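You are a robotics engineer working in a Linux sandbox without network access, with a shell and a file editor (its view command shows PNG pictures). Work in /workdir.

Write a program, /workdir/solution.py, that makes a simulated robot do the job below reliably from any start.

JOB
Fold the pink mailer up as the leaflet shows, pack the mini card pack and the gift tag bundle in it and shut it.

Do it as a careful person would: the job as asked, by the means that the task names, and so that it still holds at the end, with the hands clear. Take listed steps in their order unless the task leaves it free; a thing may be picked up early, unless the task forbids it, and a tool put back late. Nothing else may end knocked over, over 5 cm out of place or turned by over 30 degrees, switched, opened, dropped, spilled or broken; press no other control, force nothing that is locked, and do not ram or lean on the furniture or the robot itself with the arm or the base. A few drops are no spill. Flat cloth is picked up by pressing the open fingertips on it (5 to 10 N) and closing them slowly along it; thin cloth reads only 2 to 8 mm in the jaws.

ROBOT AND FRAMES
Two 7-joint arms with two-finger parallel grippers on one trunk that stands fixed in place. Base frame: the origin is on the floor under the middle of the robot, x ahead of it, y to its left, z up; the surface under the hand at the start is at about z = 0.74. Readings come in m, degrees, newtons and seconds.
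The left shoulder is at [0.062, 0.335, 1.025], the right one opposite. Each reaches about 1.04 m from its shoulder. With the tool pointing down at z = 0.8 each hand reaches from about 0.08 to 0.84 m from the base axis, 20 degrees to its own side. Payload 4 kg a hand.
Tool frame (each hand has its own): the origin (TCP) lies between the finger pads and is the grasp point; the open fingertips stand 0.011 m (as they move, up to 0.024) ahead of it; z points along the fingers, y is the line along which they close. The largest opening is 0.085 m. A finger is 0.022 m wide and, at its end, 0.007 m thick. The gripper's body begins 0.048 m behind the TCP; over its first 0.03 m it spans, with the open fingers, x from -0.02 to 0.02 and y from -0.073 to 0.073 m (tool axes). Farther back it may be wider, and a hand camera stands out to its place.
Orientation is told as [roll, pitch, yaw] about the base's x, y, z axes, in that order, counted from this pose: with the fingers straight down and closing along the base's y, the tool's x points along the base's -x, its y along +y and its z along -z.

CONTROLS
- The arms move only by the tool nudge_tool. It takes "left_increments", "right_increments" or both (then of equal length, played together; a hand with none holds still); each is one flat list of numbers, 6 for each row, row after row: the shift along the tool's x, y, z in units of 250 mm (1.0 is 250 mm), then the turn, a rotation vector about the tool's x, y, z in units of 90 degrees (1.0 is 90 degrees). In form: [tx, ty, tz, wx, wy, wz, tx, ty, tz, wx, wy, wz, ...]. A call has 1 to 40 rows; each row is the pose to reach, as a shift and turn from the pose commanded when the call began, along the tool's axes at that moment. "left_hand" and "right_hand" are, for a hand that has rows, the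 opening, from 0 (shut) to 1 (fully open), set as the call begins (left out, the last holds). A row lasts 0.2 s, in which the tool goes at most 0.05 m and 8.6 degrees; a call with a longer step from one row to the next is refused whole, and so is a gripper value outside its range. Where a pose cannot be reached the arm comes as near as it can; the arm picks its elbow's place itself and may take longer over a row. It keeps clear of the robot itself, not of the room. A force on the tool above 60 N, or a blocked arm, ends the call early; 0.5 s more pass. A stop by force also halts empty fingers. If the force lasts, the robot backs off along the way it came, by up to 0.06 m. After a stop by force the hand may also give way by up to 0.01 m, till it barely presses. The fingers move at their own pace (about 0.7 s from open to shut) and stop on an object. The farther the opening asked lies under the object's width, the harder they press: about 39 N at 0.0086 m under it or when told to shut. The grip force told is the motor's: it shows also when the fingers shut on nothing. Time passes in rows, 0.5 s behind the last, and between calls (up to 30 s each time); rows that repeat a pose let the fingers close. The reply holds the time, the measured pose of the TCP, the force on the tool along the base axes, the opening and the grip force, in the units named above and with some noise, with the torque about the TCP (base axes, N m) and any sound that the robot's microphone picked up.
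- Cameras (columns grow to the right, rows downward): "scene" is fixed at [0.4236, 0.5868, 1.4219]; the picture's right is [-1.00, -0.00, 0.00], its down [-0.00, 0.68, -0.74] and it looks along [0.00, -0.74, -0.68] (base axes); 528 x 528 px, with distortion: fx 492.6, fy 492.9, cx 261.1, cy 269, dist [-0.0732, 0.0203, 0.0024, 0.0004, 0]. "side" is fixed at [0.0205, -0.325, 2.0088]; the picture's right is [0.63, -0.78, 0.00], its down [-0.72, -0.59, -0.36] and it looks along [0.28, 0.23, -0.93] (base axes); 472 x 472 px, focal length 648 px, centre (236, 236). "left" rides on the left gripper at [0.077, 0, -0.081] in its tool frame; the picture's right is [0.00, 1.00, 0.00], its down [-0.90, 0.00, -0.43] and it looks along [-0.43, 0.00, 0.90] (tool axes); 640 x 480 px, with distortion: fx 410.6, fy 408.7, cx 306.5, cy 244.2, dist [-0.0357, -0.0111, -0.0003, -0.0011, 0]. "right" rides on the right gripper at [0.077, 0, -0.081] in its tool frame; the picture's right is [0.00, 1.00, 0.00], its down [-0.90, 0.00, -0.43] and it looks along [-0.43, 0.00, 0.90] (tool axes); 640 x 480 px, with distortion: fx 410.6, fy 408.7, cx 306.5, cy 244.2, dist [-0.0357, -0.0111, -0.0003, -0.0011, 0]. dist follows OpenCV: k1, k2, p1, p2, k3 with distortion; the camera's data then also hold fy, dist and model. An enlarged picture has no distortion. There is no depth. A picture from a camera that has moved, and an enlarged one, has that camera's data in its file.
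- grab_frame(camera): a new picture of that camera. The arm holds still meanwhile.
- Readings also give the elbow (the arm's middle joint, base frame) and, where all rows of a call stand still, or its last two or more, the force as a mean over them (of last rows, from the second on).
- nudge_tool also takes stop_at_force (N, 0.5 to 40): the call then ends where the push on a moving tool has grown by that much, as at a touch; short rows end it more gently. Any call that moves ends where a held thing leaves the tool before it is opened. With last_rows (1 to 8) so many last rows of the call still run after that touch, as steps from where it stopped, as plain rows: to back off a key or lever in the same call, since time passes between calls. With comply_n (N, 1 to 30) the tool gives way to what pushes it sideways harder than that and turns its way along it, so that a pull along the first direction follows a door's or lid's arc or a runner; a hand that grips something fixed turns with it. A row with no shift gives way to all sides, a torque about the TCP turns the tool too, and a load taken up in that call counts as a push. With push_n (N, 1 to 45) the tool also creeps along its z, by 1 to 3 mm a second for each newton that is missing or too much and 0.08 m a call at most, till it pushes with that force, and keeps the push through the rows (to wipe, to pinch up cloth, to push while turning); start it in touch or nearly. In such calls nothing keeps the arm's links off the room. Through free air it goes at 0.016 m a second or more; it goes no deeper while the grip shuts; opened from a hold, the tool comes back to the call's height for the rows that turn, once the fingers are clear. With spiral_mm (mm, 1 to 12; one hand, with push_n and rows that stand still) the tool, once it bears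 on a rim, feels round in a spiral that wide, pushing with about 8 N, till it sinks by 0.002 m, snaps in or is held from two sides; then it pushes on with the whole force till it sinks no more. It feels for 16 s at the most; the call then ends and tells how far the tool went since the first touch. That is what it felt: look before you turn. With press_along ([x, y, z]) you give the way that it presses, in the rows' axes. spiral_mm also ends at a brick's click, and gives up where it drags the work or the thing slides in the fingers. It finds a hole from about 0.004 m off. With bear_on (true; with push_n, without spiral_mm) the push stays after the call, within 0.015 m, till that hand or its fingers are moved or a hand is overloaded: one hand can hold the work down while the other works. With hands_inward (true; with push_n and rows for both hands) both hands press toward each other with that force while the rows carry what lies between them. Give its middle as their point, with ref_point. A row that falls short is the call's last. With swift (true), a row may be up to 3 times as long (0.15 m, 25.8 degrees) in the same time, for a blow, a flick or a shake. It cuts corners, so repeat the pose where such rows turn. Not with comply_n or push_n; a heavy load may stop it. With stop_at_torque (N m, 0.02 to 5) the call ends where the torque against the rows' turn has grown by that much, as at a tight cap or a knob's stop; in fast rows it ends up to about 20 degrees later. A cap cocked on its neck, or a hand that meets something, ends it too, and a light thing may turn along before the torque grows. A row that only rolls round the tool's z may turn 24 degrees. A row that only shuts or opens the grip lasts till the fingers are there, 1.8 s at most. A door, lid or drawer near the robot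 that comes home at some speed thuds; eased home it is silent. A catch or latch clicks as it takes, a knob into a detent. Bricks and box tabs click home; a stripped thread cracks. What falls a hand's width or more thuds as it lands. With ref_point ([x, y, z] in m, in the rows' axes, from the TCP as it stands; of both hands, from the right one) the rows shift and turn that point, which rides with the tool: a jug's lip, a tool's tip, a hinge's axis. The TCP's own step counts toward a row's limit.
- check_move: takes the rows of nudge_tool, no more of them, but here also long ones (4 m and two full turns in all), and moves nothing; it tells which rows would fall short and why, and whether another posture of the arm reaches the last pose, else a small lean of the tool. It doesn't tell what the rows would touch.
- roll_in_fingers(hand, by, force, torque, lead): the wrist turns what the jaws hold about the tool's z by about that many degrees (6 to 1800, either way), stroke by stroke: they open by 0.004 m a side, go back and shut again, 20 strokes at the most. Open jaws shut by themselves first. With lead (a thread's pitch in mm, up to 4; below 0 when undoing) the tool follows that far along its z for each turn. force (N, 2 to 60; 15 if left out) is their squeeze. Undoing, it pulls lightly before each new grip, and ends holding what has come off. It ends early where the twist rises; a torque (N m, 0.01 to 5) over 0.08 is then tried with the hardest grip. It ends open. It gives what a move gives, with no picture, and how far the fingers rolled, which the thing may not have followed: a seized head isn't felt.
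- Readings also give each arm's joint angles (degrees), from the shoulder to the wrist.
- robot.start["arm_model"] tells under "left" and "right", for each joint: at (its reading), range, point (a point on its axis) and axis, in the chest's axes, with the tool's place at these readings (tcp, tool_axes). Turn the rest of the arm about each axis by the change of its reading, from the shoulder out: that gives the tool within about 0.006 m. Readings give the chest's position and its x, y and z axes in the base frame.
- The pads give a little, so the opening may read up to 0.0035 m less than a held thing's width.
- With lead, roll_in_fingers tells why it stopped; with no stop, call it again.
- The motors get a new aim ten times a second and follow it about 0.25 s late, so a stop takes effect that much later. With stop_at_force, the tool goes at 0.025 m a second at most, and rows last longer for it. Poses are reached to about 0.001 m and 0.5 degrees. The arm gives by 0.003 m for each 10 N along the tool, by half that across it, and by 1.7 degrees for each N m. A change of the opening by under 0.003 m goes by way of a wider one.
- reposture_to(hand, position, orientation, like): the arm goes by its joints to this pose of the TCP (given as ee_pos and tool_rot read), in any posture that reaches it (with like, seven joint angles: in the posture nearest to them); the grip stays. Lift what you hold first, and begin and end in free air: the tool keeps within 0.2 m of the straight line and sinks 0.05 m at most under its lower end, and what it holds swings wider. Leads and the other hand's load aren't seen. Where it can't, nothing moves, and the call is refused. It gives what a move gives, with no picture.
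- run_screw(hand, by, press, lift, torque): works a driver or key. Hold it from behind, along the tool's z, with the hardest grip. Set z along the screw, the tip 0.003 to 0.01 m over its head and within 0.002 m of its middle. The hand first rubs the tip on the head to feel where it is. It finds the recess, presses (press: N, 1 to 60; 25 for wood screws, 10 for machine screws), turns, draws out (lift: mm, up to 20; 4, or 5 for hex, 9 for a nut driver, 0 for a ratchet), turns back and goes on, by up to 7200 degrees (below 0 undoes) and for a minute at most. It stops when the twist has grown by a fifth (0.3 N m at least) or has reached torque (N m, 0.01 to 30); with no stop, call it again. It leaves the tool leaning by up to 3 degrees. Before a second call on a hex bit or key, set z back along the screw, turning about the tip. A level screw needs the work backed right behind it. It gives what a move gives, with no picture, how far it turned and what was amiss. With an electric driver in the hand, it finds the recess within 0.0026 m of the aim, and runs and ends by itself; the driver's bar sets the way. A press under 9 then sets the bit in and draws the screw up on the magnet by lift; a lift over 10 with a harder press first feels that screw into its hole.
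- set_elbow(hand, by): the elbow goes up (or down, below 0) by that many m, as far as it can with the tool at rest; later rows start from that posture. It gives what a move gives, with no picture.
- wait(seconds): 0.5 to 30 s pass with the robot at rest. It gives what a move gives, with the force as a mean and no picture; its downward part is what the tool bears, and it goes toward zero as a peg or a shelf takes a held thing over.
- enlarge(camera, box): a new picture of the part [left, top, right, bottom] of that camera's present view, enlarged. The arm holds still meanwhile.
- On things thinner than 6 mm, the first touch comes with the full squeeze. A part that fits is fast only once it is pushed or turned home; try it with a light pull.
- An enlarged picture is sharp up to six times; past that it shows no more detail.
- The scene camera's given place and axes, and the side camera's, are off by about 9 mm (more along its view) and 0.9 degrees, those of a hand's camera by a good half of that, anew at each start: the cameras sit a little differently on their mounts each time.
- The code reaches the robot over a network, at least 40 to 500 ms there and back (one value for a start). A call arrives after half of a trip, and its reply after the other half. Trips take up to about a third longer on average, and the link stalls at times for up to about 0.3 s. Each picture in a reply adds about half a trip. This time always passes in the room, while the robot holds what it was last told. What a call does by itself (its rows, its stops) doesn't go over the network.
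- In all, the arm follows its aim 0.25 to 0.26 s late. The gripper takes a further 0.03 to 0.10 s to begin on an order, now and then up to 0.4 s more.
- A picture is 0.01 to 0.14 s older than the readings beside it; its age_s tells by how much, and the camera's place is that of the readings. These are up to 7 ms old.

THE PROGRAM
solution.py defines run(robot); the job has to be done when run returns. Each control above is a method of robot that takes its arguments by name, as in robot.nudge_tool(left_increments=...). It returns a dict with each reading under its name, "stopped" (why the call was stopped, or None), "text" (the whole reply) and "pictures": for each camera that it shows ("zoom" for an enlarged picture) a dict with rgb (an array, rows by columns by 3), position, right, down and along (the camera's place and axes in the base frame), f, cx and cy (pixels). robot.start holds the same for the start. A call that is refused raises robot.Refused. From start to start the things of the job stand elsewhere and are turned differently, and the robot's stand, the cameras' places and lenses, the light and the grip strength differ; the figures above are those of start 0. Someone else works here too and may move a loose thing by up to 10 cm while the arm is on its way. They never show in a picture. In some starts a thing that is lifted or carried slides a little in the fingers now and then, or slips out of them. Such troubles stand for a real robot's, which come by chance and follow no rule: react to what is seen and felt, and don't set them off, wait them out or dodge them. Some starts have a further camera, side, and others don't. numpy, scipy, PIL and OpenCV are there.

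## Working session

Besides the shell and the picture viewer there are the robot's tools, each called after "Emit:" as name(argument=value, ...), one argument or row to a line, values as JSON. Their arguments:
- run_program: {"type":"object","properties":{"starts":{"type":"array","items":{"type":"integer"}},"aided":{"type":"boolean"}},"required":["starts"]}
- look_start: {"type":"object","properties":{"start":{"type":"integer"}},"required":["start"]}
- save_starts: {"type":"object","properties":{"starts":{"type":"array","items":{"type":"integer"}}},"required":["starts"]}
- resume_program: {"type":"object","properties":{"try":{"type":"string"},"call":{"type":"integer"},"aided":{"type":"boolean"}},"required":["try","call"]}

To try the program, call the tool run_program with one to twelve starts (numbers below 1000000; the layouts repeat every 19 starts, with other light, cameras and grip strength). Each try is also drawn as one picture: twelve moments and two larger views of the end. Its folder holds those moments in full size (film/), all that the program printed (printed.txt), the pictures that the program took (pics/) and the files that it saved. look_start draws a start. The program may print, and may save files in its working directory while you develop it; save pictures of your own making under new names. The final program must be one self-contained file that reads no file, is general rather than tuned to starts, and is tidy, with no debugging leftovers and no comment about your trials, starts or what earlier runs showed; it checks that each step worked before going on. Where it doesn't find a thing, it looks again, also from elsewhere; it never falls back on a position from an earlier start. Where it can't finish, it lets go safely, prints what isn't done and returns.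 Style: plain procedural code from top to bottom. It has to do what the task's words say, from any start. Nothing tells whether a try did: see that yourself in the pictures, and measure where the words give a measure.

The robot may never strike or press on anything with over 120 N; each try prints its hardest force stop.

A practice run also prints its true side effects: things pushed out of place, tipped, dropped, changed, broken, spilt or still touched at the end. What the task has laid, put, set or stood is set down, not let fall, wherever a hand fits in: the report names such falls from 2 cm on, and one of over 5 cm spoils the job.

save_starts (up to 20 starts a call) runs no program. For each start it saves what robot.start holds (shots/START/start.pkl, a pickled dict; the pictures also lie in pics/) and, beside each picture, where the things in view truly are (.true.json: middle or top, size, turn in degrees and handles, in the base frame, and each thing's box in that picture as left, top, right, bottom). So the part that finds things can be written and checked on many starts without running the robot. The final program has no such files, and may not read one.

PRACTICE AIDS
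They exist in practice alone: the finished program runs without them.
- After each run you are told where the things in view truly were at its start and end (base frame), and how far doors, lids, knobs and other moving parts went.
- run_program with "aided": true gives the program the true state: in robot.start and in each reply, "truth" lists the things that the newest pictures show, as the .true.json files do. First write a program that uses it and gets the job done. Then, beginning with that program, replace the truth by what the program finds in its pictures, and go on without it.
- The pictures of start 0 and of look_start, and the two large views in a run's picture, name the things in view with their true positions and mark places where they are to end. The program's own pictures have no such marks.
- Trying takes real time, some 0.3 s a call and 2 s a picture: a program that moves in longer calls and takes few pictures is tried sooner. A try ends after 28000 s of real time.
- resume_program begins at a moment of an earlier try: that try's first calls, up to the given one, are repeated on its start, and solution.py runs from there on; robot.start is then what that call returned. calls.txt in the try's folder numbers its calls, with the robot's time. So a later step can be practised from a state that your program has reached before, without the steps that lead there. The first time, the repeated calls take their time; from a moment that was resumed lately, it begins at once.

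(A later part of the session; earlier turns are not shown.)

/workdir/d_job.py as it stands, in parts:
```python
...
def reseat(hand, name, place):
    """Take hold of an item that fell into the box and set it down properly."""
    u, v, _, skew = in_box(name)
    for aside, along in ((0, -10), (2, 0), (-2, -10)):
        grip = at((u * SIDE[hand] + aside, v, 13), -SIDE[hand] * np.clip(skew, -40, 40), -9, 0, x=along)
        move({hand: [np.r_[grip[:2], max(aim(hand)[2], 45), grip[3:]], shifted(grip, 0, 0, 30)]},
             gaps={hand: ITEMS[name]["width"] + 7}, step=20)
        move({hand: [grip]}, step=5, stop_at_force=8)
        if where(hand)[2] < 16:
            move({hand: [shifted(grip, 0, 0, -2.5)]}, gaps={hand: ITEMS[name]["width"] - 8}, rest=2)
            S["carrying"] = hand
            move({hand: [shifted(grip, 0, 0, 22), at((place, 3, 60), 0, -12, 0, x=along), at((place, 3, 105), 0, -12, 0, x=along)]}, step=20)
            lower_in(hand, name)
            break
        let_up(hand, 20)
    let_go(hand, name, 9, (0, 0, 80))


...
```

Emit:
resume_program(
  try="069_start3",
  call=311,
  aided=true,
)

```text
start 3: the program ran to its end; ended at 614 s after 25 calls; force stops 0; side effects: order tags was dropped, not set down; gift tag bundle was let fall 8 cm into its place; picture: runs/081_start3/film.png
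truly, at the start (base frame, m): pink mailer middle [0.478, -0.097, 0.741], turned -58.0 degrees; mini card pack middle [0.358, 0.314, 0.749], turned -133.0 degrees; pink mailer inside top [0.482, -0.095, 0.743], turned -58.0 degrees; gift tag bundle middle [0.46, -0.333, 0.749], turned -111.0 degrees; pink mailer left lid wing middle [0.565, 0.076, 0.741], turned to 0.0 degrees (shut 90.0, open 0.0); pink mailer left back ear middle [0.489, 0.039, 0.741], turned to 0.0 degrees (shut 90.0, open 0.0); pink mailer lid middle [0.618, -0.008, 0.741], turned to -0.0 degrees (shut 90.0, open 0.0); pink mailer back wall middle [0.549, -0.052, 0.741], turned to -0.0 degrees (shut 90.0, open 0.0); pink mailer left outer wall middle [0.415, 0.003, 0.741], turned to -0.0 degrees (shut 90.0, open 0.0); pink mailer left wall top middle [0.397, 0.031, 0.741], turned to 0.0 degrees (shut 90.0, open 0.0); pink mailer left inner wall middle [0.38, 0.058, 0.741], turned to 0.0 degrees (shut 90.0, open 0.0); pink mailer tuck flap middle [0.684, 0.034, 0.741], turned to -0.0 degrees (shut 90.0, open 0.0); pink mailer right front ear middle [0.467, -0.232, 0.741], turned to -0.0 degrees (shut 90.0, open 0.0); pink mailer right outer wall middle [0.542, -0.196, 0.741], turned to -0.0 degrees (shut 90.0, open 0.0); pink mailer right wall top middle [0.559, -0.224, 0.741], turned to 0.0 degrees (shut 90.0, open 0.0); pink mailer right inner wall middle [0.577, -0.251, 0.741], turned to 0.0 degrees (shut 90.0, open 0.0)
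truly, at the end (base frame, m): pink mailer middle [0.474, -0.225, 0.741], turned -87.0 degrees; mini card pack middle [0.428, 0.264, 0.749], turned -161.0 degrees; pink mailer inside top [0.478, -0.225, 0.743], turned -87.0 degrees; gift tag bundle middle [0.473, -0.263, 0.752], turned 2.0 degrees; pink mailer tuck flap middle [0.545, -0.222, 0.93], turned to 0.0 degrees (shut 90.0, open 0.0); pink mailer lid middle [0.538, -0.222, 0.853], turned to 0.2 degrees (shut 90.0, open 0.0); pink mailer right wall top middle [0.478, -0.31, 0.8], turned to 93.2 degrees (shut 90.0, open 0.0); pink mailer right lid wing middle [0.542, -0.321, 0.853], turned to 2.7 degrees (shut 90.0, open 0.0); pink mailer right front ear middle [0.447, -0.311, 0.771], turned to 89.4 degrees (shut 90.0, open 0.0); pink mailer right inner wall middle [0.478, -0.306, 0.771], turned to 86.1 degrees (shut 90.0, open 0.0); pink mailer front wall middle [0.419, -0.228, 0.771], turned to 87.0 degrees (shut 90.0, open 0.0); pink mailer right outer wall middle [0.478, -0.313, 0.771], turned to 89.5 degrees (shut 90.0, open 0.0); pink mailer right back ear middle [0.511, -0.309, 0.772], turned to 89.4 degrees (shut 90.0, open 0.0); pink mailer back wall middle [0.531, -0.222, 0.771], turned to 84.7 degrees (shut 90.0, open 0.0); pink mailer left wall top middle [0.471, -0.14, 0.8], turned to 90.9 degrees (shut 90.0, open 0.0); pink mailer left lid wing middle [0.534, -0.124, 0.853], turned to 1.2 degrees (shut 90.0, open 0.0)
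truly, parts that move: pink mailer left lid wing turns from 90 (shut) to 0 (open) degrees: 0 at the start, 0 to 1.3 on the way, 1.2 at the end; pink mailer left back ear turns from 90 (shut) to 0 (open) degrees: 0 at the start, 0 to 0 on the way, 0 at the end; pink mailer lid turns from 90 (shut) to 0 (open) degrees: -0 at the start, -0 to 0.3 on the way, 0.2 at the end; pink mailer back wall turns from 90 (shut) to 0 (open) degrees: -0 at the start, -0 to 84.7 on the way, 84.7 at the end; pink mailer left outer wall turns from 90 (shut) to 0 (open) degrees: -0 at the start, -0 to 89.5 on the way, 89.5 at the end; pink mailer left wall top turns from 90 (shut) to 0 (open) degrees: 0 at the start, 0 to 90.9 on the way, 90.9 at the end; pink mailer left inner wall turns from 90 (shut) to 0 (open) degrees: 0 at the start, 0 to 88.4 on the way, 88.4 at the end; pink mailer tuck flap turns from 90 (shut) to 0 (open) degrees: -0 at the start, -0 to -0 on the way, 0 at the end
```

```bash
cd /workdir; sed -i 's/move({hand: \[shifted(grip, 0, 0, 22), at((place, 3, 60), 0, -12, 0, x=along), at((place, 3, 105), 0, -12, 0, x=along)\]}, step=20)/move({hand: [shifted(grip, 0, 0, 22), at((place, 3, 35), 0, -9, 0, x=along)]}, step=10)/' d_job.py; grep -n "place, 3" d_job.py; ./mkfinal; cp solution.py old/final_v2.py
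```

```text
175:            move({hand: [shifted(grip, 0, 0, 22), at((place, 3, 35), 0, -9, 0, x=along)]}, step=10)
1385 solution.py
```

Emit:
run_program(
  starts=[300,301,302,303,304,305,306,307,308,309,310,311],
)

```text
start 300: the program ran to its end; ended at 665 s after 362 calls; force stops 0; side effects: none; picture: runs/082_start300/film.png
truly, at the start (base frame, m): pink mailer middle [0.472, 0.024, 0.741], turned -123.0 degrees; mini card pack middle [0.534, 0.474, 0.749], turned -36.0 degrees; pink mailer inside top [0.475, 0.022, 0.743], turned -123.0 degrees; gift tag bundle middle [0.512, -0.295, 0.749], turned -110.0 degrees; pink mailer left inner wall middle [0.57, 0.178, 0.741], turned to 0.0 degrees (shut 90.0, open 0.0); pink mailer left wall top middle [0.553, 0.151, 0.741], turned to 0.0 degrees (shut 90.0, open 0.0); pink mailer left front ear middle [0.461, 0.16, 0.741], turned to -0.0 degrees (shut 90.0, open 0.0); pink mailer left outer wall middle [0.535, 0.123, 0.741], turned to -0.0 degrees (shut 90.0, open 0.0); pink mailer right inner wall middle [0.373, -0.13, 0.741], turned to 0.0 degrees (shut 90.0, open 0.0); pink mailer right wall top middle [0.39, -0.103, 0.741], turned to 0.0 degrees (shut 90.0, open 0.0); pink mailer right back ear middle [0.482, -0.112, 0.741], turned to 0.0 degrees (shut 90.0, open 0.0); pink mailer right outer wall middle [0.408, -0.075, 0.741], turned to -0.0 degrees (shut 90.0, open 0.0); pink mailer left back ear middle [0.599, 0.071, 0.741], turned to 0.0 degrees (shut 90.0, open 0.0); pink mailer right lid wing middle [0.558, -0.148, 0.741], turned to 0.0 degrees (shut 90.0, open 0.0); pink mailer right front ear middle [0.344, -0.023, 0.741], turned to -0.0 degrees (shut 90.0,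 open 0.0); pink mailer front wall middle [0.402, 0.069, 0.741], turned to 0.0 degrees (shut 90.0, open 0.0)
truly, at the end (base frame, m): pink mailer middle [0.471, -0.002, 0.741], turned -88.0 degrees; mini card pack middle [0.469, 0.034, 0.752], turned -177.0 degrees; pink mailer inside top [0.475, -0.002, 0.743], turned -88.0 degrees; gift tag bundle middle [0.474, -0.042, 0.752], turned 2.0 degrees; pink mailer right wall top middle [0.473, -0.087, 0.8], turned to 94.1 degrees (shut 90.0, open 0.0); pink mailer left wall top middle [0.468, 0.083, 0.8], turned to 91.9 degrees (shut 90.0, open 0.0); pink mailer right front ear middle [0.441, -0.088, 0.771], turned to 89.4 degrees (shut 90.0, open 0.0); pink mailer right outer wall middle [0.473, -0.091, 0.771], turned to 89.5 degrees (shut 90.0, open 0.0); pink mailer right lid wing middle [0.473, -0.079, 0.777], turned to 90.3 degrees (shut 90.0, open 0.0); pink mailer left outer wall middle [0.468, 0.086, 0.771], turned to 89.5 degrees (shut 90.0, open 0.0); pink mailer left front ear middle [0.436, 0.082, 0.771], turned to 89.4 degrees (shut 90.0, open 0.0); pink mailer left lid wing middle [0.469, 0.073, 0.777], turned to 94.5 degrees (shut 90.0, open 0.0); pink mailer right inner wall middle [0.473, -0.084, 0.771], turned to 85.2 degrees (shut 90.0, open 0.0); pink mailer left inner wall middle [0.468, 0.079, 0.771], turned to 87.4 degrees (shut 90.0, open 0.0); pink mailer right back ear middle [0.503, -0.086, 0.769], turned to 89.5 degrees (shut 90.0, open 0.0); pink mailer left back ear middle [0.498, 0.084, 0.769], turned to 89.5 degrees (shut 90.0, open 0.0)
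truly, parts that move: pink mailer left inner wall turns from 90 (shut) to 0 (open) degrees: 0 at the start, 0 to 109.1 on the way, 87.4 at the end; pink mailer left wall top turns from 90 (shut) to 0 (open) degrees: 0 at the start, -0.8 to 97.4 on the way, 91.9 at the end; pink mailer left front ear turns from 90 (shut) to 0 (open) degrees: -0 at the start, -49.5 to 172 on the way, 89.4 at the end; pink mailer left outer wall turns from 90 (shut) to 0 (open) degrees: -0 at the start, -0.1 to 90.5 on the way, 89.5 at the end; pink mailer right inner wall turns from 90 (shut) to 0 (open) degrees: 0 at the start, 0 to 109.6 on the way, 85.2 at the end; pink mailer right wall top turns from 90 (shut) to 0 (open) degrees: 0 at the start, -0.1 to 96.9 on the way, 94.1 at the end; pink mailer right back ear turns from 90 (shut) to 0 (open) degrees: 0 at the start, -40.2 to 172 on the way, 89.5 at the end; pink mailer right outer wall turns from 90 (shut) to 0 (open) degrees: -0 at the start, -0 to 90.4 on the way, 89.5 at the end
The mailer is folded, packed and shut.

start 301: the program ran to its end; ended at 753 s after 408 calls; force stops 0; side effects: none; picture: runs/082_start301/film.png
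truly, at the start (base frame, m): pink mailer middle [0.369, 0.011, 0.741], turned -112.0 degrees; mini card pack middle [0.339, 0.274, 0.749], turned 179.0 degrees; pink mailer inside top [0.373, 0.01, 0.743], turned -112.0 degrees; gift tag bundle middle [0.44, -0.302, 0.749], turned 82.0 degrees; pink mailer right lid wing middle [0.485, -0.143, 0.741], turned to 0.0 degrees (shut 90.0, open 0.0); pink mailer right back ear middle [0.404, -0.12, 0.741], turned to 0.0 degrees (shut 90.0, open 0.0); pink mailer left inner wall middle [0.439, 0.181, 0.741], turned to 0.0 degrees (shut 90.0, open 0.0); pink mailer left wall top middle [0.427, 0.151, 0.741], turned to 0.0 degrees (shut 90.0, open 0.0); pink mailer lid middle [0.522, -0.052, 0.741], turned to -0.0 degrees (shut 90.0, open 0.0); pink mailer tuck flap middle [0.594, -0.081, 0.741], turned to -0.0 degrees (shut 90.0, open 0.0); pink mailer right inner wall middle [0.299, -0.158, 0.741], turned to 0.0 degrees (shut 90.0, open 0.0); pink mailer right wall top middle [0.312, -0.128, 0.741], turned to 0.0 degrees (shut 90.0, open 0.0); mailer leaflet middle [0.741, -0.113, 0.873], turned -91.0 degrees; pink mailer left outer wall middle [0.414, 0.12, 0.741], turned to -0.0 degrees (shut 90.0, open 0.0); pink mailer right outer wall middle [0.324, -0.098, 0.741], turned to -0.0 degrees (shut 90.0, open 0.0); pink mailer back wall middle [0.447, -0.02, 0.741], turned to -0.0 degrees (shut 90.0, open 0.0)
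truly, at the end (base frame, m): pink mailer middle [0.47, -0.003, 0.741], turned -88.0 degrees; mini card pack middle [0.471, 0.035, 0.752], turned 3.0 degrees; pink mailer inside top [0.474, -0.003, 0.743], turned -88.0 degrees; gift tag bundle middle [0.473, -0.037, 0.752], turned -178.0 degrees; pink mailer right wall top middle [0.473, -0.088, 0.8], turned to 94.0 degrees (shut 90.0, open 0.0); pink mailer left wall top middle [0.466, 0.082, 0.8], turned to 92.8 degrees (shut 90.0, open 0.0); pink mailer right front ear middle [0.442, -0.089, 0.771], turned to 89.5 degrees (shut 90.0, open 0.0); pink mailer right outer wall middle [0.474, -0.091, 0.771], turned to 89.6 degrees (shut 90.0, open 0.0); pink mailer right lid wing middle [0.474, -0.077, 0.777], turned to 96.7 degrees (shut 90.0, open 0.0); pink mailer left outer wall middle [0.466, 0.086, 0.771], turned to 89.5 degrees (shut 90.0, open 0.0); pink mailer left front ear middle [0.435, 0.081, 0.771], turned to 89.4 degrees (shut 90.0, open 0.0); pink mailer left lid wing middle [0.468, 0.074, 0.777], turned to 90.4 degrees (shut 90.0, open 0.0); pink mailer right inner wall middle [0.473, -0.085, 0.771], turned to 86.0 degrees (shut 90.0, open 0.0); pink mailer left inner wall middle [0.467, 0.078, 0.771], turned to 86.5 degrees (shut 90.0, open 0.0); pink mailer right back ear middle [0.503, -0.087, 0.769], turned to 89.5 degrees (shut 90.0, open 0.0); pink mailer left back ear middle [0.496, 0.083, 0.769], turned to 89.5 degrees (shut 90.0, open 0.0)
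truly, parts that move: pink mailer right lid wing turns from 90 (shut) to 0 (open) degrees: 0 at the start, 0 to 169.4 on the way, 96.7 at the end; pink mailer right back ear turns from 90 (shut) to 0 (open) degrees: 0 at the start, -32 to 172 on the way, 89.5 at the end; pink mailer left inner wall turns from 90 (shut) to 0 (open) degrees: 0 at the start, 0 to 110.7 on the way, 86.5 at the end; pink mailer left wall top turns from 90 (shut) to 0 (open) degrees: 0 at the start, -0.8 to 94.2 on the way, 92.8 at the end; pink mailer lid turns from 90 (shut) to 0 (open) degrees: -0 at the start, -6.4 to 91.3 on the way, 91.2 at the end; pink mailer tuck flap turns from 90 (shut) to 0 (open) degrees: -0 at the start, -0 to 103.6 on the way, 88.3 at the end; pink mailer right inner wall turns from 90 (shut) to 0 (open) degrees: 0 at the start, 0 to 109.8 on the way, 86 at the end; pink mailer right wall top turns from 90 (shut) to 0 (open) degrees: 0 at the start, -0.2 to 104.6 on the way, 94 at the end
The mailer is folded, packed and shut.

start 302: the program ran to its end; ended at 691 s after 397 calls; force stops 0; side effects: none; picture: runs/082_start302/film.png
truly, at the start (base frame, m): pink mailer middle [0.441, 0.1, 0.741], turned -145.0 degrees; mini card pack middle [0.451, 0.424, 0.749], turned -107.0 degrees; pink mailer inside top [0.443, 0.096, 0.743], turned -145.0 degrees; gift tag bundle middle [0.373, -0.347, 0.749], turned -68.0 degrees; pink mailer left front ear middle [0.483, 0.229, 0.741], turned to -0.0 degrees (shut 90.0, open 0.0); pink mailer left wall top middle [0.565, 0.186, 0.741], turned to 0.0 degrees (shut 90.0, open 0.0); pink mailer left inner wall middle [0.591, 0.204, 0.741], turned to 0.0 degrees (shut 90.0, open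 0.0); pink mailer left outer wall middle [0.538, 0.167, 0.741], turned to -0.0 degrees (shut 90.0, open 0.0); pink mailer front wall middle [0.393, 0.168, 0.741], turned to 0.0 degrees (shut 90.0, open 0.0); pink mailer left back ear middle [0.577, 0.094, 0.741], turned to 0.0 degrees (shut 90.0, open 0.0); pink mailer right lid wing middle [0.455, -0.093, 0.741], turned to 0.0 degrees (shut 90.0, open 0.0); pink mailer right back ear middle [0.399, -0.03, 0.741], turned to 0.0 degrees (shut 90.0, open 0.0); pink mailer lid middle [0.535, -0.036, 0.741], turned to -0.0 degrees (shut 90.0, open 0.0); pink mailer tuck flap middle [0.58, -0.1, 0.741], turned to -0.0 degrees (shut 90.0, open 0.0); pink mailer back wall middle [0.489, 0.031, 0.741], turned to -0.0 degrees (shut 90.0, open 0.0); pink mailer right outer wall middle [0.344, 0.032, 0.741], turned to -0.0 degrees (shut 90.0, open 0.0)
truly, at the end (base frame, m): pink mailer middle [0.466, 0.0, 0.741], turned -90.0 degrees; mini card pack middle [0.466, 0.034, 0.752], turned -179.0 degrees; pink mailer inside top [0.47, 0.0, 0.743], turned -90.0 degrees; gift tag bundle middle [0.466, -0.038, 0.752], turned 1.0 degrees; pink mailer left wall top middle [0.465, 0.085, 0.8], turned to 92.6 degrees (shut 90.0, open 0.0); pink mailer right wall top middle [0.466, -0.085, 0.8], turned to 93.3 degrees (shut 90.0, open 0.0); pink mailer left front ear middle [0.434, 0.085, 0.771], turned to 89.4 degrees (shut 90.0, open 0.0); pink mailer left outer wall middle [0.465, 0.088, 0.771], turned to 89.5 degrees (shut 90.0, open 0.0); pink mailer right front ear middle [0.434, -0.085, 0.771], turned to 89.4 degrees (shut 90.0, open 0.0); pink mailer right outer wall middle [0.466, -0.089, 0.771], turned to 89.5 degrees (shut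 90.0, open 0.0); pink mailer right lid wing middle [0.466, -0.077, 0.777], turned to 91.0 degrees (shut 90.0, open 0.0); pink mailer left lid wing middle [0.466, 0.076, 0.777], turned to 92.6 degrees (shut 90.0, open 0.0); pink mailer left inner wall middle [0.465, 0.081, 0.771], turned to 86.7 degrees (shut 90.0, open 0.0); pink mailer right inner wall middle [0.466, -0.082, 0.771], turned to 86.0 degrees (shut 90.0, open 0.0); pink mailer left back ear middle [0.495, 0.085, 0.769], turned to 89.5 degrees (shut 90.0, open 0.0); pink mailer right back ear middle [0.495, -0.085, 0.769], turned to 89.5 degrees (shut 90.0, open 0.0)
truly, parts that move: pink mailer left front ear turns from 90 (shut) to 0 (open) degrees: -0 at the start, -50.7 to 169.7 on the way, 89.4 at the end; pink mailer left wall top turns from 90 (shut) to 0 (open) degrees: 0 at the start, -0.8 to 94.2 on the way, 92.6 at the end; pink mailer left inner wall turns from 90 (shut) to 0 (open) degrees: 0 at the start, 0 to 109.5 on the way, 86.7 at the end; pink mailer left outer wall turns from 90 (shut) to 0 (open) degrees: -0 at the start, -0.1 to 90.4 on the way, 89.5 at the end; pink mailer front wall turns from 90 (shut) to 0 (open) degrees: 0 at the start, 0 to 152.6 on the way, 87 at the end; pink mailer left back ear turns from 90 (shut) to 0 (open) degrees: 0 at the start, -35.4 to 172 on the way, 89.5 at the end; pink mailer right lid wing turns from 90 (shut) to 0 (open) degrees: 0 at the start, 0 to 159.8 on the way, 91 at the end; pink mailer right back ear turns from 90 (shut) to 0 (open) degrees: 0 at the start, -35.4 to 172 on the way, 89.5 at the end
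The mailer is folded, packed and shut.

start 303: the program ran to its end; ended at 599 s after 330 calls; force stops 0; side effects: none; picture: runs/082_start303/film.png
truly, at the start (base frame, m): pink mailer middle [0.384, 0.065, 0.741], turned -111.0 degrees; mini card pack middle [0.426, 0.482, 0.749], turned -18.0 degrees; pink mailer inside top [0.387, 0.064, 0.743], turned -111.0 degrees; gift tag bundle middle [0.531, -0.264, 0.749], turned -99.0 degrees; pink mailer right lid wing middle [0.504, -0.086, 0.741], turned to 0.0 degrees (shut 90.0, open 0.0); pink mailer right back ear middle [0.422, -0.065, 0.741], turned to 0.0 degrees (shut 90.0, open 0.0); pink mailer tuck flap middle [0.611, -0.021, 0.741], turned to -0.0 degrees (shut 90.0, open 0.0); pink mailer lid middle [0.538, 0.006, 0.741], turned to -0.0 degrees (shut 90.0, open 0.0); pink mailer back wall middle [0.462, 0.035, 0.741], turned to -0.0 degrees (shut 90.0, open 0.0); pink mailer right wall top middle [0.33, -0.076, 0.741], turned to 0.0 degrees (shut 90.0, open 0.0); pink mailer right outer wall middle [0.342, -0.045, 0.741], turned to -0.0 degrees (shut 90.0, open 0.0); pink mailer right inner wall middle [0.318, -0.106, 0.741], turned to 0.0 degrees (shut 90.0, open 0.0); pink mailer left lid wing middle [0.574, 0.098, 0.741], turned to 0.0 degrees (shut 90.0, open 0.0); pink mailer left inner wall middle [0.449, 0.236, 0.741], turned to 0.0 degrees (shut 90.0, open 0.0); pink mailer left back ear middle [0.499, 0.138, 0.741], turned to 0.0 degrees (shut 90.0, open 0.0); pink mailer left wall top middle [0.437, 0.206, 0.741], turned to 0.0 degrees (shut 90.0, open 0.0)
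truly, at the end (base frame, m): pink mailer middle [0.465, -0.004, 0.741], turned -89.0 degrees; mini card pack middle [0.47, 0.033, 0.752], turned -179.0 degrees; pink mailer inside top [0.469, -0.004, 0.743], turned -89.0 degrees; gift tag bundle middle [0.47, -0.041, 0.752], turned 2.0 degrees; pink mailer right wall top middle [0.467, -0.089, 0.8], turned to 93.2 degrees (shut 90.0, open 0.0); pink mailer left wall top middle [0.464, 0.081, 0.8], turned to 90.7 degrees (shut 90.0, open 0.0); pink mailer right front ear middle [0.435, -0.089, 0.771], turned to 89.4 degrees (shut 90.0, open 0.0); pink mailer right outer wall middle [0.467, -0.092, 0.771], turned to 89.5 degrees (shut 90.0, open 0.0); pink mailer right lid wing middle [0.467, -0.081, 0.777], turned to 90.4 degrees (shut 90.0, open 0.0); pink mailer left outer wall middle [0.464, 0.085, 0.771], turned to 89.5 degrees (shut 90.0, open 0.0); pink mailer left front ear middle [0.432, 0.081, 0.771], turned to 89.4 degrees (shut 90.0, open 0.0); pink mailer right inner wall middle [0.467, -0.085, 0.771], turned to 86.1 degrees (shut 90.0, open 0.0); pink mailer left lid wing middle [0.465, 0.073, 0.777], turned to 89.7 degrees (shut 90.0, open 0.0); pink mailer left inner wall middle [0.464, 0.078, 0.771], turned to 88.6 degrees (shut 90.0, open 0.0); pink mailer right back ear middle [0.496, -0.088, 0.769], turned to 89.5 degrees (shut 90.0, open 0.0); pink mailer left back ear middle [0.494, 0.082, 0.769], turned to 89.5 degrees (shut 90.0, open 0.0)
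truly, parts that move: pink mailer right lid wing turns from 90 (shut) to 0 (open) degrees: 0 at the start, 0 to 159 on the way, 90.4 at the end; pink mailer right back ear turns from 90 (shut) to 0 (open) degrees: 0 at the start, -34.5 to 172 on the way, 89.5 at the end; pink mailer tuck flap turns from 90 (shut) to 0 (open) degrees: -0 at the start, -0 to 106.9 on the way, 88 at the end; pink mailer lid turns from 90 (shut) to 0 (open) degrees: -0 at the start, -6.4 to 91.5 on the way, 91.5 at the end; pink mailer back wall turns from 90 (shut) to 0 (open) degrees: -0 at the start, -0.1 to 150 on the way, 91.1 at the end; pink mailer right wall top turns from 90 (shut) to 0 (open) degrees: 0 at the start, -0.2 to 94.1 on the way, 93.2 at the end; pink mailer right outer wall turns from 90 (shut) to 0 (open) degrees: -0 at the start, -0 to 90.4 on the way, 89.5 at the end; pink mailer right inner wall turns from 90 (shut) to 0 (open) degrees: 0 at the start, 0 to 110 on the way, 86.1 at the end
The mailer is folded, packed and shut.

start 304: the program ran to its end; ended at 670 s after 384 calls; force stops 0; side effects: none; picture: runs/082_start304/film.png
truly, at the start (base frame, m): pink mailer middle [0.383, -0.1, 0.741], turned -101.0 degrees; mini card pack middle [0.458, 0.218, 0.749], turned 52.0 degrees; pink mailer inside top [0.387, -0.101, 0.743], turned -101.0 degrees; gift tag bundle middle [0.439, -0.39, 0.749], turned 19.0 degrees; pink mailer left inner wall middle [0.419, 0.08, 0.741], turned to 0.0 degrees (shut 90.0, open 0.0); pink mailer left wall top middle [0.412, 0.048, 0.741], turned to 0.0 degrees (shut 90.0, open 0.0); pink mailer left outer wall middle [0.406, 0.016, 0.741], turned to -0.0 degrees (shut 90.0, open 0.0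); pink mailer right back ear middle [0.443, -0.222, 0.741], turned to 0.0 degrees (shut 90.0, open 0.0); pink mailer left back ear middle [0.485, -0.009, 0.741], turned to 0.0 degrees (shut 90.0, open 0.0); pink mailer right inner wall middle [0.348, -0.28, 0.741], turned to 0.0 degrees (shut 90.0, open 0.0); pink mailer right wall top middle [0.354, -0.248, 0.741], turned to 0.0 degrees (shut 90.0, open 0.0); pink mailer right lid wing middle [0.527, -0.229, 0.741], turned to 0.0 degrees (shut 90.0, open 0.0); pink mailer right outer wall middle [0.361, -0.216, 0.741], turned to -0.0 degrees (shut 90.0, open 0.0); pink mailer left front ear middle [0.324, 0.023, 0.741], turned to -0.0 degrees (shut 90.0, open 0.0); pink mailer left lid wing middle [0.565, -0.035, 0.741], turned to 0.0 degrees (shut 90.0, open 0.0); pink mailer back wall middle [0.465, -0.116, 0.741], turned to -0.0 degrees (shut 90.0, open 0.0)
truly, at the end (base frame, m): pink mailer middle [0.469, -0.002, 0.741], turned -89.0 degrees; mini card pack middle [0.471, 0.034, 0.752], turned 2.0 degrees; pink mailer inside top [0.473, -0.002, 0.743], turned -89.0 degrees; gift tag bundle middle [0.471, -0.039, 0.752], turned -179.0 degrees; pink mailer right wall top middle [0.471, -0.087, 0.8], turned to 93.3 degrees (shut 90.0, open 0.0); pink mailer left wall top middle [0.468, 0.084, 0.8], turned to 92.7 degrees (shut 90.0, open 0.0); pink mailer right front ear middle [0.439, -0.087, 0.771], turned to 89.4 degrees (shut 90.0, open 0.0); pink mailer right outer wall middle [0.471, -0.09, 0.771], turned to 89.5 degrees (shut 90.0, open 0.0); pink mailer left front ear middle [0.436, 0.083, 0.771], turned to 89.4 degrees (shut 90.0, open 0.0); pink mailer right lid wing middle [0.471, -0.078, 0.777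], turned to 91.9 degrees (shut 90.0, open 0.0); pink mailer left outer wall middle [0.468, 0.087, 0.771], turned to 89.5 degrees (shut 90.0, open 0.0); pink mailer left lid wing middle [0.469, 0.075, 0.777], turned to 91.9 degrees (shut 90.0, open 0.0); pink mailer right inner wall middle [0.471, -0.083, 0.771], turned to 86.0 degrees (shut 90.0, open 0.0); pink mailer left inner wall middle [0.468, 0.08, 0.771], turned to 86.6 degrees (shut 90.0, open 0.0); pink mailer right back ear middle [0.5, -0.086, 0.769], turned to 89.5 degrees (shut 90.0, open 0.0); pink mailer left back ear middle [0.498, 0.084, 0.769], turned to 89.5 degrees (shut 90.0, open 0.0)
truly, parts that move: pink mailer left inner wall turns from 90 (shut) to 0 (open) degrees: 0 at the start, 0 to 109.4 on the way, 86.6 at the end; pink mailer left wall top turns from 90 (shut) to 0 (open) degrees: 0 at the start, -0.9 to 94.8 on the way, 92.7 at the end; pink mailer left outer wall turns from 90 (shut) to 0 (open) degrees: -0 at the start, -0.1 to 90.4 on the way, 89.5 at the end; pink mailer right back ear turns from 90 (shut) to 0 (open) degrees: 0 at the start, -34.2 to 172 on the way, 89.5 at the end; pink mailer left back ear turns from 90 (shut) to 0 (open) degrees: 0 at the start, -34.2 to 172 on the way, 89.5 at the end; pink mailer right inner wall turns from 90 (shut) to 0 (open) degrees: 0 at the start, 0 to 111.2 on the way, 86 at the end; pink mailer right wall top turns from 90 (shut) to 0 (open) degrees: 0 at the start, -0.1 to 98.1 on the way, 93.3 at the end; pink mailer right lid wing turns from 90 (shut) to 0 (open) degrees: 0 at the start, 0 to 161 on the way, 91.9 at the end
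The mailer is folded, packed and shut.

start 305: the program ran to its end; ended at 713 s after 363 calls; force stops 0; side effects: none; picture: runs/082_start305/film.png
truly, at the start (base frame, m): pink mailer middle [0.524, 0.319, 0.741], turned -173.0 degrees; mini card pack middle [0.457, 0.49, 0.749], turned 171.0 degrees; pink mailer inside top [0.525, 0.315, 0.743], turned -173.0 degrees; gift tag bundle middle [0.38, -0.281, 0.749], turned 75.0 degrees; pink mailer right lid wing middle [0.446, 0.142, 0.741], turned to 0.0 degrees (shut 90.0, open 0.0); pink mailer tuck flap middle [0.554, 0.077, 0.741], turned to -0.0 degrees (shut 90.0, open 0.0); pink mailer right back ear middle [0.426, 0.224, 0.741], turned to 0.0 degrees (shut 90.0, open 0.0); pink mailer lid middle [0.544, 0.155, 0.741], turned to -0.0 degrees (shut 90.0, open 0.0); pink mailer front wall middle [0.514, 0.402, 0.741], turned to 0.0 degrees (shut 90.0, open 0.0); pink mailer left front ear middle [0.622, 0.414, 0.741], turned to -0.0 degrees (shut 90.0, open 0.0); pink mailer back wall middle [0.534, 0.236, 0.741], turned to -0.0 degrees (shut 90.0, open 0.0); pink mailer right inner wall middle [0.342, 0.297, 0.741], turned to 0.0 degrees (shut 90.0, open 0.0); pink mailer right wall top middle [0.374, 0.301, 0.741], turned to 0.0 degrees (shut 90.0, open 0.0); pink mailer right front ear middle [0.406, 0.387, 0.741], turned to -0.0 degrees (shut 90.0, open 0.0); pink mailer right outer wall middle [0.407, 0.305, 0.741], turned to -0.0 degrees (shut 90.0, open 0.0); pink mailer left lid wing middle [0.642, 0.166, 0.741], turned to 0.0 degrees (shut 90.0, open 0.0)
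truly, at the end (base frame, m): pink mailer middle [0.467, 0.0, 0.741], turned -87.0 degrees; mini card pack middle [0.467, 0.035, 0.752], turned 3.0 degrees; gift tag bundle middle [0.47, -0.041, 0.752], turned -177.0 degrees; pink mailer left wall top middle [0.463, 0.085, 0.8], turned to 90.6 degrees (shut 90.0, open 0.0); pink mailer right wall top middle [0.472, -0.085, 0.8], turned to 92.9 degrees (shut 90.0, open 0.0); pink mailer left outer wall middle [0.463, 0.089, 0.771], turned to 89.5 degrees (shut 90.0, open 0.0); pink mailer right front ear middle [0.44, -0.086, 0.771], turned to 89.5 degrees (shut 90.0, open 0.0); pink mailer left front ear middle [0.432, 0.084, 0.771], turned to 89.4 degrees (shut 90.0, open 0.0); pink mailer left lid wing middle [0.464, 0.077, 0.777], turned to 91.1 degrees (shut 90.0, open 0.0); pink mailer right outer wall middle [0.472, -0.088, 0.771], turned to 89.5 degrees (shut 90.0, open 0.0); pink mailer left inner wall middle [0.463, 0.081, 0.771], turned to 88.7 degrees (shut 90.0, open 0.0); pink mailer right lid wing middle [0.472, -0.075, 0.777], turned to 94.7 degrees (shut 90.0, open 0.0); pink mailer right inner wall middle [0.471, -0.081, 0.771], turned to 86.4 degrees (shut 90.0, open 0.0); pink mailer left back ear middle [0.493, 0.087, 0.769], turned to 89.5 degrees (shut 90.0, open 0.0); pink mailer right back ear middle [0.501, -0.083, 0.769], turned to 89.5 degrees (shut 90.0, open 0.0); pink mailer lid middle [0.468, 0.0, 0.798], turned to 91.2 degrees (shut 90.0, open 0.0)
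truly, parts that move: pink mailer right lid wing turns from 90 (shut) to 0 (open) degrees: 0 at the start, 0 to 165.5 on the way, 94.7 at the end; pink mailer tuck flap turns from 90 (shut) to 0 (open) degrees: -0 at the start, -0 to 102.2 on the way, 88.3 at the end; pink mailer right back ear turns from 90 (shut) to 0 (open) degrees: 0 at the start, -35.3 to 172 on the way, 89.5 at the end; pink mailer lid turns from 90 (shut) to 0 (open) degrees: -0 at the start, -6.4 to 91.3 on the way, 91.2 at the end; pink mailer front wall turns from 90 (shut) to 0 (open) degrees: 0 at the start, -0.2 to 153.5 on the way, 87.1 at the end; pink mailer left front ear turns from 90 (shut) to 0 (open) degrees: -0 at the start, -53.8 to 172 on the way, 89.4 at the end; pink mailer back wall turns from 90 (shut) to 0 (open) degrees: -0 at the start, -0.2 to 150.2 on the way, 91.3 at the end; pink mailer right inner wall turns from 90 (shut) to 0 (open) degrees: 0 at the start, 0 to 109.7 on the way, 86.4 at the end
The mailer is folded, packed and shut.

start 306: the program ran to its end; ended at 648 s after 336 calls; force stops 0; side effects: none; picture: runs/082_start306/film.png
truly, at the start (base frame, m): pink mailer middle [0.487, 0.086, 0.741], turned -74.0 degrees; mini card pack middle [0.655, 0.43, 0.749], turned 143.0 degrees; pink mailer inside top [0.491, 0.088, 0.743], turned -74.0 degrees; gift tag bundle middle [0.491, -0.33, 0.749], turned -11.0 degrees; pink mailer left inner wall middle [0.436, 0.262, 0.741], turned to 0.0 degrees (shut 90.0, open 0.0); pink mailer left back ear middle [0.535, 0.214, 0.741], turned to 0.0 degrees (shut 90.0, open 0.0); pink mailer right front ear middle [0.439, -0.041, 0.741], turned to -0.0 degrees (shut 90.0, open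 0.0); pink mailer left wall top middle [0.445, 0.231, 0.741], turned to 0.0 degrees (shut 90.0, open 0.0); pink mailer left lid wing middle [0.619, 0.228, 0.741], turned to 0.0 degrees (shut 90.0, open 0.0); pink mailer right wall top middle [0.53, -0.058, 0.741], turned to 0.0 degrees (shut 90.0, open 0.0); pink mailer right outer wall middle [0.52, -0.027, 0.741], turned to -0.0 degrees (shut 90.0, open 0.0); pink mailer right inner wall middle [0.539, -0.089, 0.741], turned to 0.0 degrees (shut 90.0, open 0.0); pink mailer left outer wall middle [0.454, 0.2, 0.741], turned to -0.0 degrees (shut 90.0, open 0.0); pink mailer front wall middle [0.407, 0.063, 0.741], turned to 0.0 degrees (shut 90.0, open 0.0); pink mailer right back ear middle [0.597, 0.005, 0.741], turned to 0.0 degrees (shut 90.0, open 0.0); pink mailer left front ear middle [0.378, 0.168, 0.741], turned to -0.0 degrees (shut 90.0, open 0.0)
truly, at the end (base frame, m): pink mailer middle [0.463, 0.005, 0.741], turned -89.0 degrees; mini card pack middle [0.463, 0.04, 0.752], turned 2.0 degrees; pink mailer inside top [0.467, 0.005, 0.743], turned -89.0 degrees; gift tag bundle middle [0.462, -0.033, 0.752], turned -178.0 degrees; pink mailer left wall top middle [0.461, 0.09, 0.8], turned to 92.8 degrees (shut 90.0, open 0.0); pink mailer right wall top middle [0.465, -0.081, 0.8], turned to 93.0 degrees (shut 90.0, open 0.0); pink mailer left outer wall middle [0.461, 0.093, 0.771], turned to 89.5 degrees (shut 90.0, open 0.0); pink mailer left front ear middle [0.43, 0.089, 0.771], turned to 89.4 degrees (shut 90.0, open 0.0); pink mailer left lid wing middle [0.462, 0.081, 0.777], turned to 91.7 degrees (shut 90.0, open 0.0); pink mailer left inner wall middle [0.462, 0.086, 0.771], turned to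 86.5 degrees (shut 90.0, open 0.0); pink mailer right front ear middle [0.434, -0.081, 0.771], turned to 89.4 degrees (shut 90.0, open 0.0); pink mailer right outer wall middle [0.466, -0.084, 0.771], turned to 89.5 degrees (shut 90.0, open 0.0); pink mailer right lid wing middle [0.466, -0.071, 0.777], turned to 94.1 degrees (shut 90.0, open 0.0); pink mailer right inner wall middle [0.465, -0.077, 0.771], turned to 86.3 degrees (shut 90.0, open 0.0); pink mailer left back ear middle [0.491, 0.09, 0.769], turned to 89.5 degrees (shut 90.0, open 0.0); pink mailer lid middle [0.464, 0.005, 0.798], turned to 91.2 degrees (shut 90.0, open 0.0)
truly, parts that move: pink mailer left inner wall turns from 90 (shut) to 0 (open) degrees: 0 at the start, 0 to 109.6 on the way, 86.5 at the end; pink mailer left back ear turns from 90 (shut) to 0 (open) degrees: 0 at the start, -47.1 to 172 on the way, 89.5 at the end; pink mailer right front ear turns from 90 (shut) to 0 (open) degrees: -0 at the start, -52.1 to 172 on the way, 89.4 at the end; pink mailer left wall top turns from 90 (shut) to 0 (open) degrees: 0 at the start, -0.9 to 96.7 on the way, 92.8 at the end; pink mailer left lid wing turns from 90 (shut) to 0 (open) degrees: 0 at the start, 0 to 160.1 on the way, 91.7 at the end; pink mailer right wall top turns from 90 (shut) to 0 (open) degrees: 0 at the start, 0 to 96 on the way, 93 at the end; pink mailer right outer wall turns from 90 (shut) to 0 (open) degrees: -0 at the start, -0 to 90.4 on the way, 89.5 at the end; pink mailer right inner wall turns from 90 (shut) to 0 (open) degrees: 0 at the start, 0 to 109.4 on the way, 86.3 at the end
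The mailer is folded, packed and shut.

start 307: the program ran to its end; ended at 729 s after 369 calls; force stops 0; side effects: none; picture: runs/082_start307/film.png
truly, at the start (base frame, m): pink mailer middle [0.478, -0.097, 0.741], turned -58.0 degrees; mini card pack middle [0.358, 0.314, 0.749], turned -133.0 degrees; pink mailer inside top [0.482, -0.095, 0.743], turned -58.0 degrees; gift tag bundle middle [0.46, -0.333, 0.749], turned -111.0 degrees; pink mailer left lid wing middle [0.565, 0.076, 0.741], turned to 0.0 degrees (shut 90.0, open 0.0); pink mailer left back ear middle [0.489, 0.039, 0.741], turned to 0.0 degrees (shut 90.0, open 0.0); pink mailer right front ear middle [0.467, -0.232, 0.741], turned to -0.0 degrees (shut 90.0, open 0.0); pink mailer right outer wall middle [0.542, -0.196, 0.741], turned to -0.0 degrees (shut 90.0, open 0.0); pink mailer right wall top middle [0.559, -0.224, 0.741], turned to 0.0 degrees (shut 90.0, open 0.0); pink mailer right inner wall middle [0.577, -0.251, 0.741], turned to 0.0 degrees (shut 90.0, open 0.0); pink mailer left inner wall middle [0.38, 0.058, 0.741], turned to 0.0 degrees (shut 90.0, open 0.0); pink mailer left wall top middle [0.397, 0.031, 0.741], turned to 0.0 degrees (shut 90.0, open 0.0); pink mailer front wall middle [0.408, -0.141, 0.741], turned to 0.0 degrees (shut 90.0, open 0.0); pink mailer left outer wall middle [0.415, 0.003, 0.741], turned to -0.0 degrees (shut 90.0, open 0.0); pink mailer lid middle [0.618, -0.008, 0.741], turned to -0.0 degrees (shut 90.0, open 0.0); pink mailer tuck flap middle [0.684, 0.034, 0.741], turned to -0.0 degrees (shut 90.0, open 0.0)
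truly, at the end (base frame, m): pink mailer middle [0.458, 0.001, 0.741], turned -89.0 degrees; mini card pack middle [0.457, 0.035, 0.752], turned -180.0 degrees; pink mailer inside top [0.462, 0.002, 0.743], turned -89.0 degrees; gift tag bundle middle [0.462, -0.037, 0.752], turned 1.0 degrees; pink mailer left wall top middle [0.456, 0.087, 0.8], turned to 92.4 degrees (shut 90.0, open 0.0); pink mailer right wall top middle [0.46, -0.084, 0.8], turned to 92.9 degrees (shut 90.0, open 0.0); pink mailer left outer wall middle [0.456, 0.09, 0.771], turned to 89.5 degrees (shut 90.0, open 0.0); pink mailer right outer wall middle [0.46, -0.087, 0.771], turned to 89.5 degrees (shut 90.0, open 0.0); pink mailer left lid wing middle [0.457, 0.078, 0.777], turned to 91.7 degrees (shut 90.0, open 0.0); pink mailer right front ear middle [0.428, -0.084, 0.771], turned to 89.4 degrees (shut 90.0, open 0.0); pink mailer left front ear middle [0.424, 0.086, 0.771], turned to 89.4 degrees (shut 90.0, open 0.0); pink mailer right lid wing middle [0.46, -0.074, 0.777], turned to 93.5 degrees (shut 90.0, open 0.0); pink mailer left inner wall middle [0.456, 0.083, 0.771], turned to 86.9 degrees (shut 90.0, open 0.0); pink mailer right inner wall middle [0.46, -0.08, 0.771], turned to 86.4 degrees (shut 90.0, open 0.0); pink mailer left back ear middle [0.485, 0.087, 0.769], turned to 89.5 degrees (shut 90.0, open 0.0); pink mailer right back ear middle [0.49, -0.083, 0.769], turned to 89.5 degrees (shut 90.0, open 0.0)
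truly, parts that move: pink mailer left lid wing turns from 90 (shut) to 0 (open) degrees: 0 at the start, 0 to 159.8 on the way, 91.7 at the end; pink mailer left back ear turns from 90 (shut) to 0 (open) degrees: 0 at the start, -34.8 to 172 on the way, 89.5 at the end; pink mailer right front ear turns from 90 (shut) to 0 (open) degrees: -0 at the start, -52.9 to 171.8 on the way, 89.4 at the end; pink mailer right outer wall turns from 90 (shut) to 0 (open) degrees: -0 at the start, -0.1 to 90.4 on the way, 89.5 at the end; pink mailer right wall top turns from 90 (shut) to 0 (open) degrees: 0 at the start, -0.1 to 94.1 on the way, 92.9 at the end; pink mailer right inner wall turns from 90 (shut) to 0 (open) degrees: 0 at the start, 0 to 109.2 on the way, 86.4 at the end; pink mailer left inner wall turns from 90 (shut) to 0 (open) degrees: 0 at the start, 0 to 111 on the way, 86.9 at the end; pink mailer left wall top turns from 90 (shut) to 0 (open) degrees: 0 at the start, -0.8 to 96.4 on the way, 92.4 at the end
The mailer is folded, packed and shut.

start 308: the program ran to its end; ended at 625 s after 351 calls; force stops 0; side effects: none; picture: runs/082_start308/film.png
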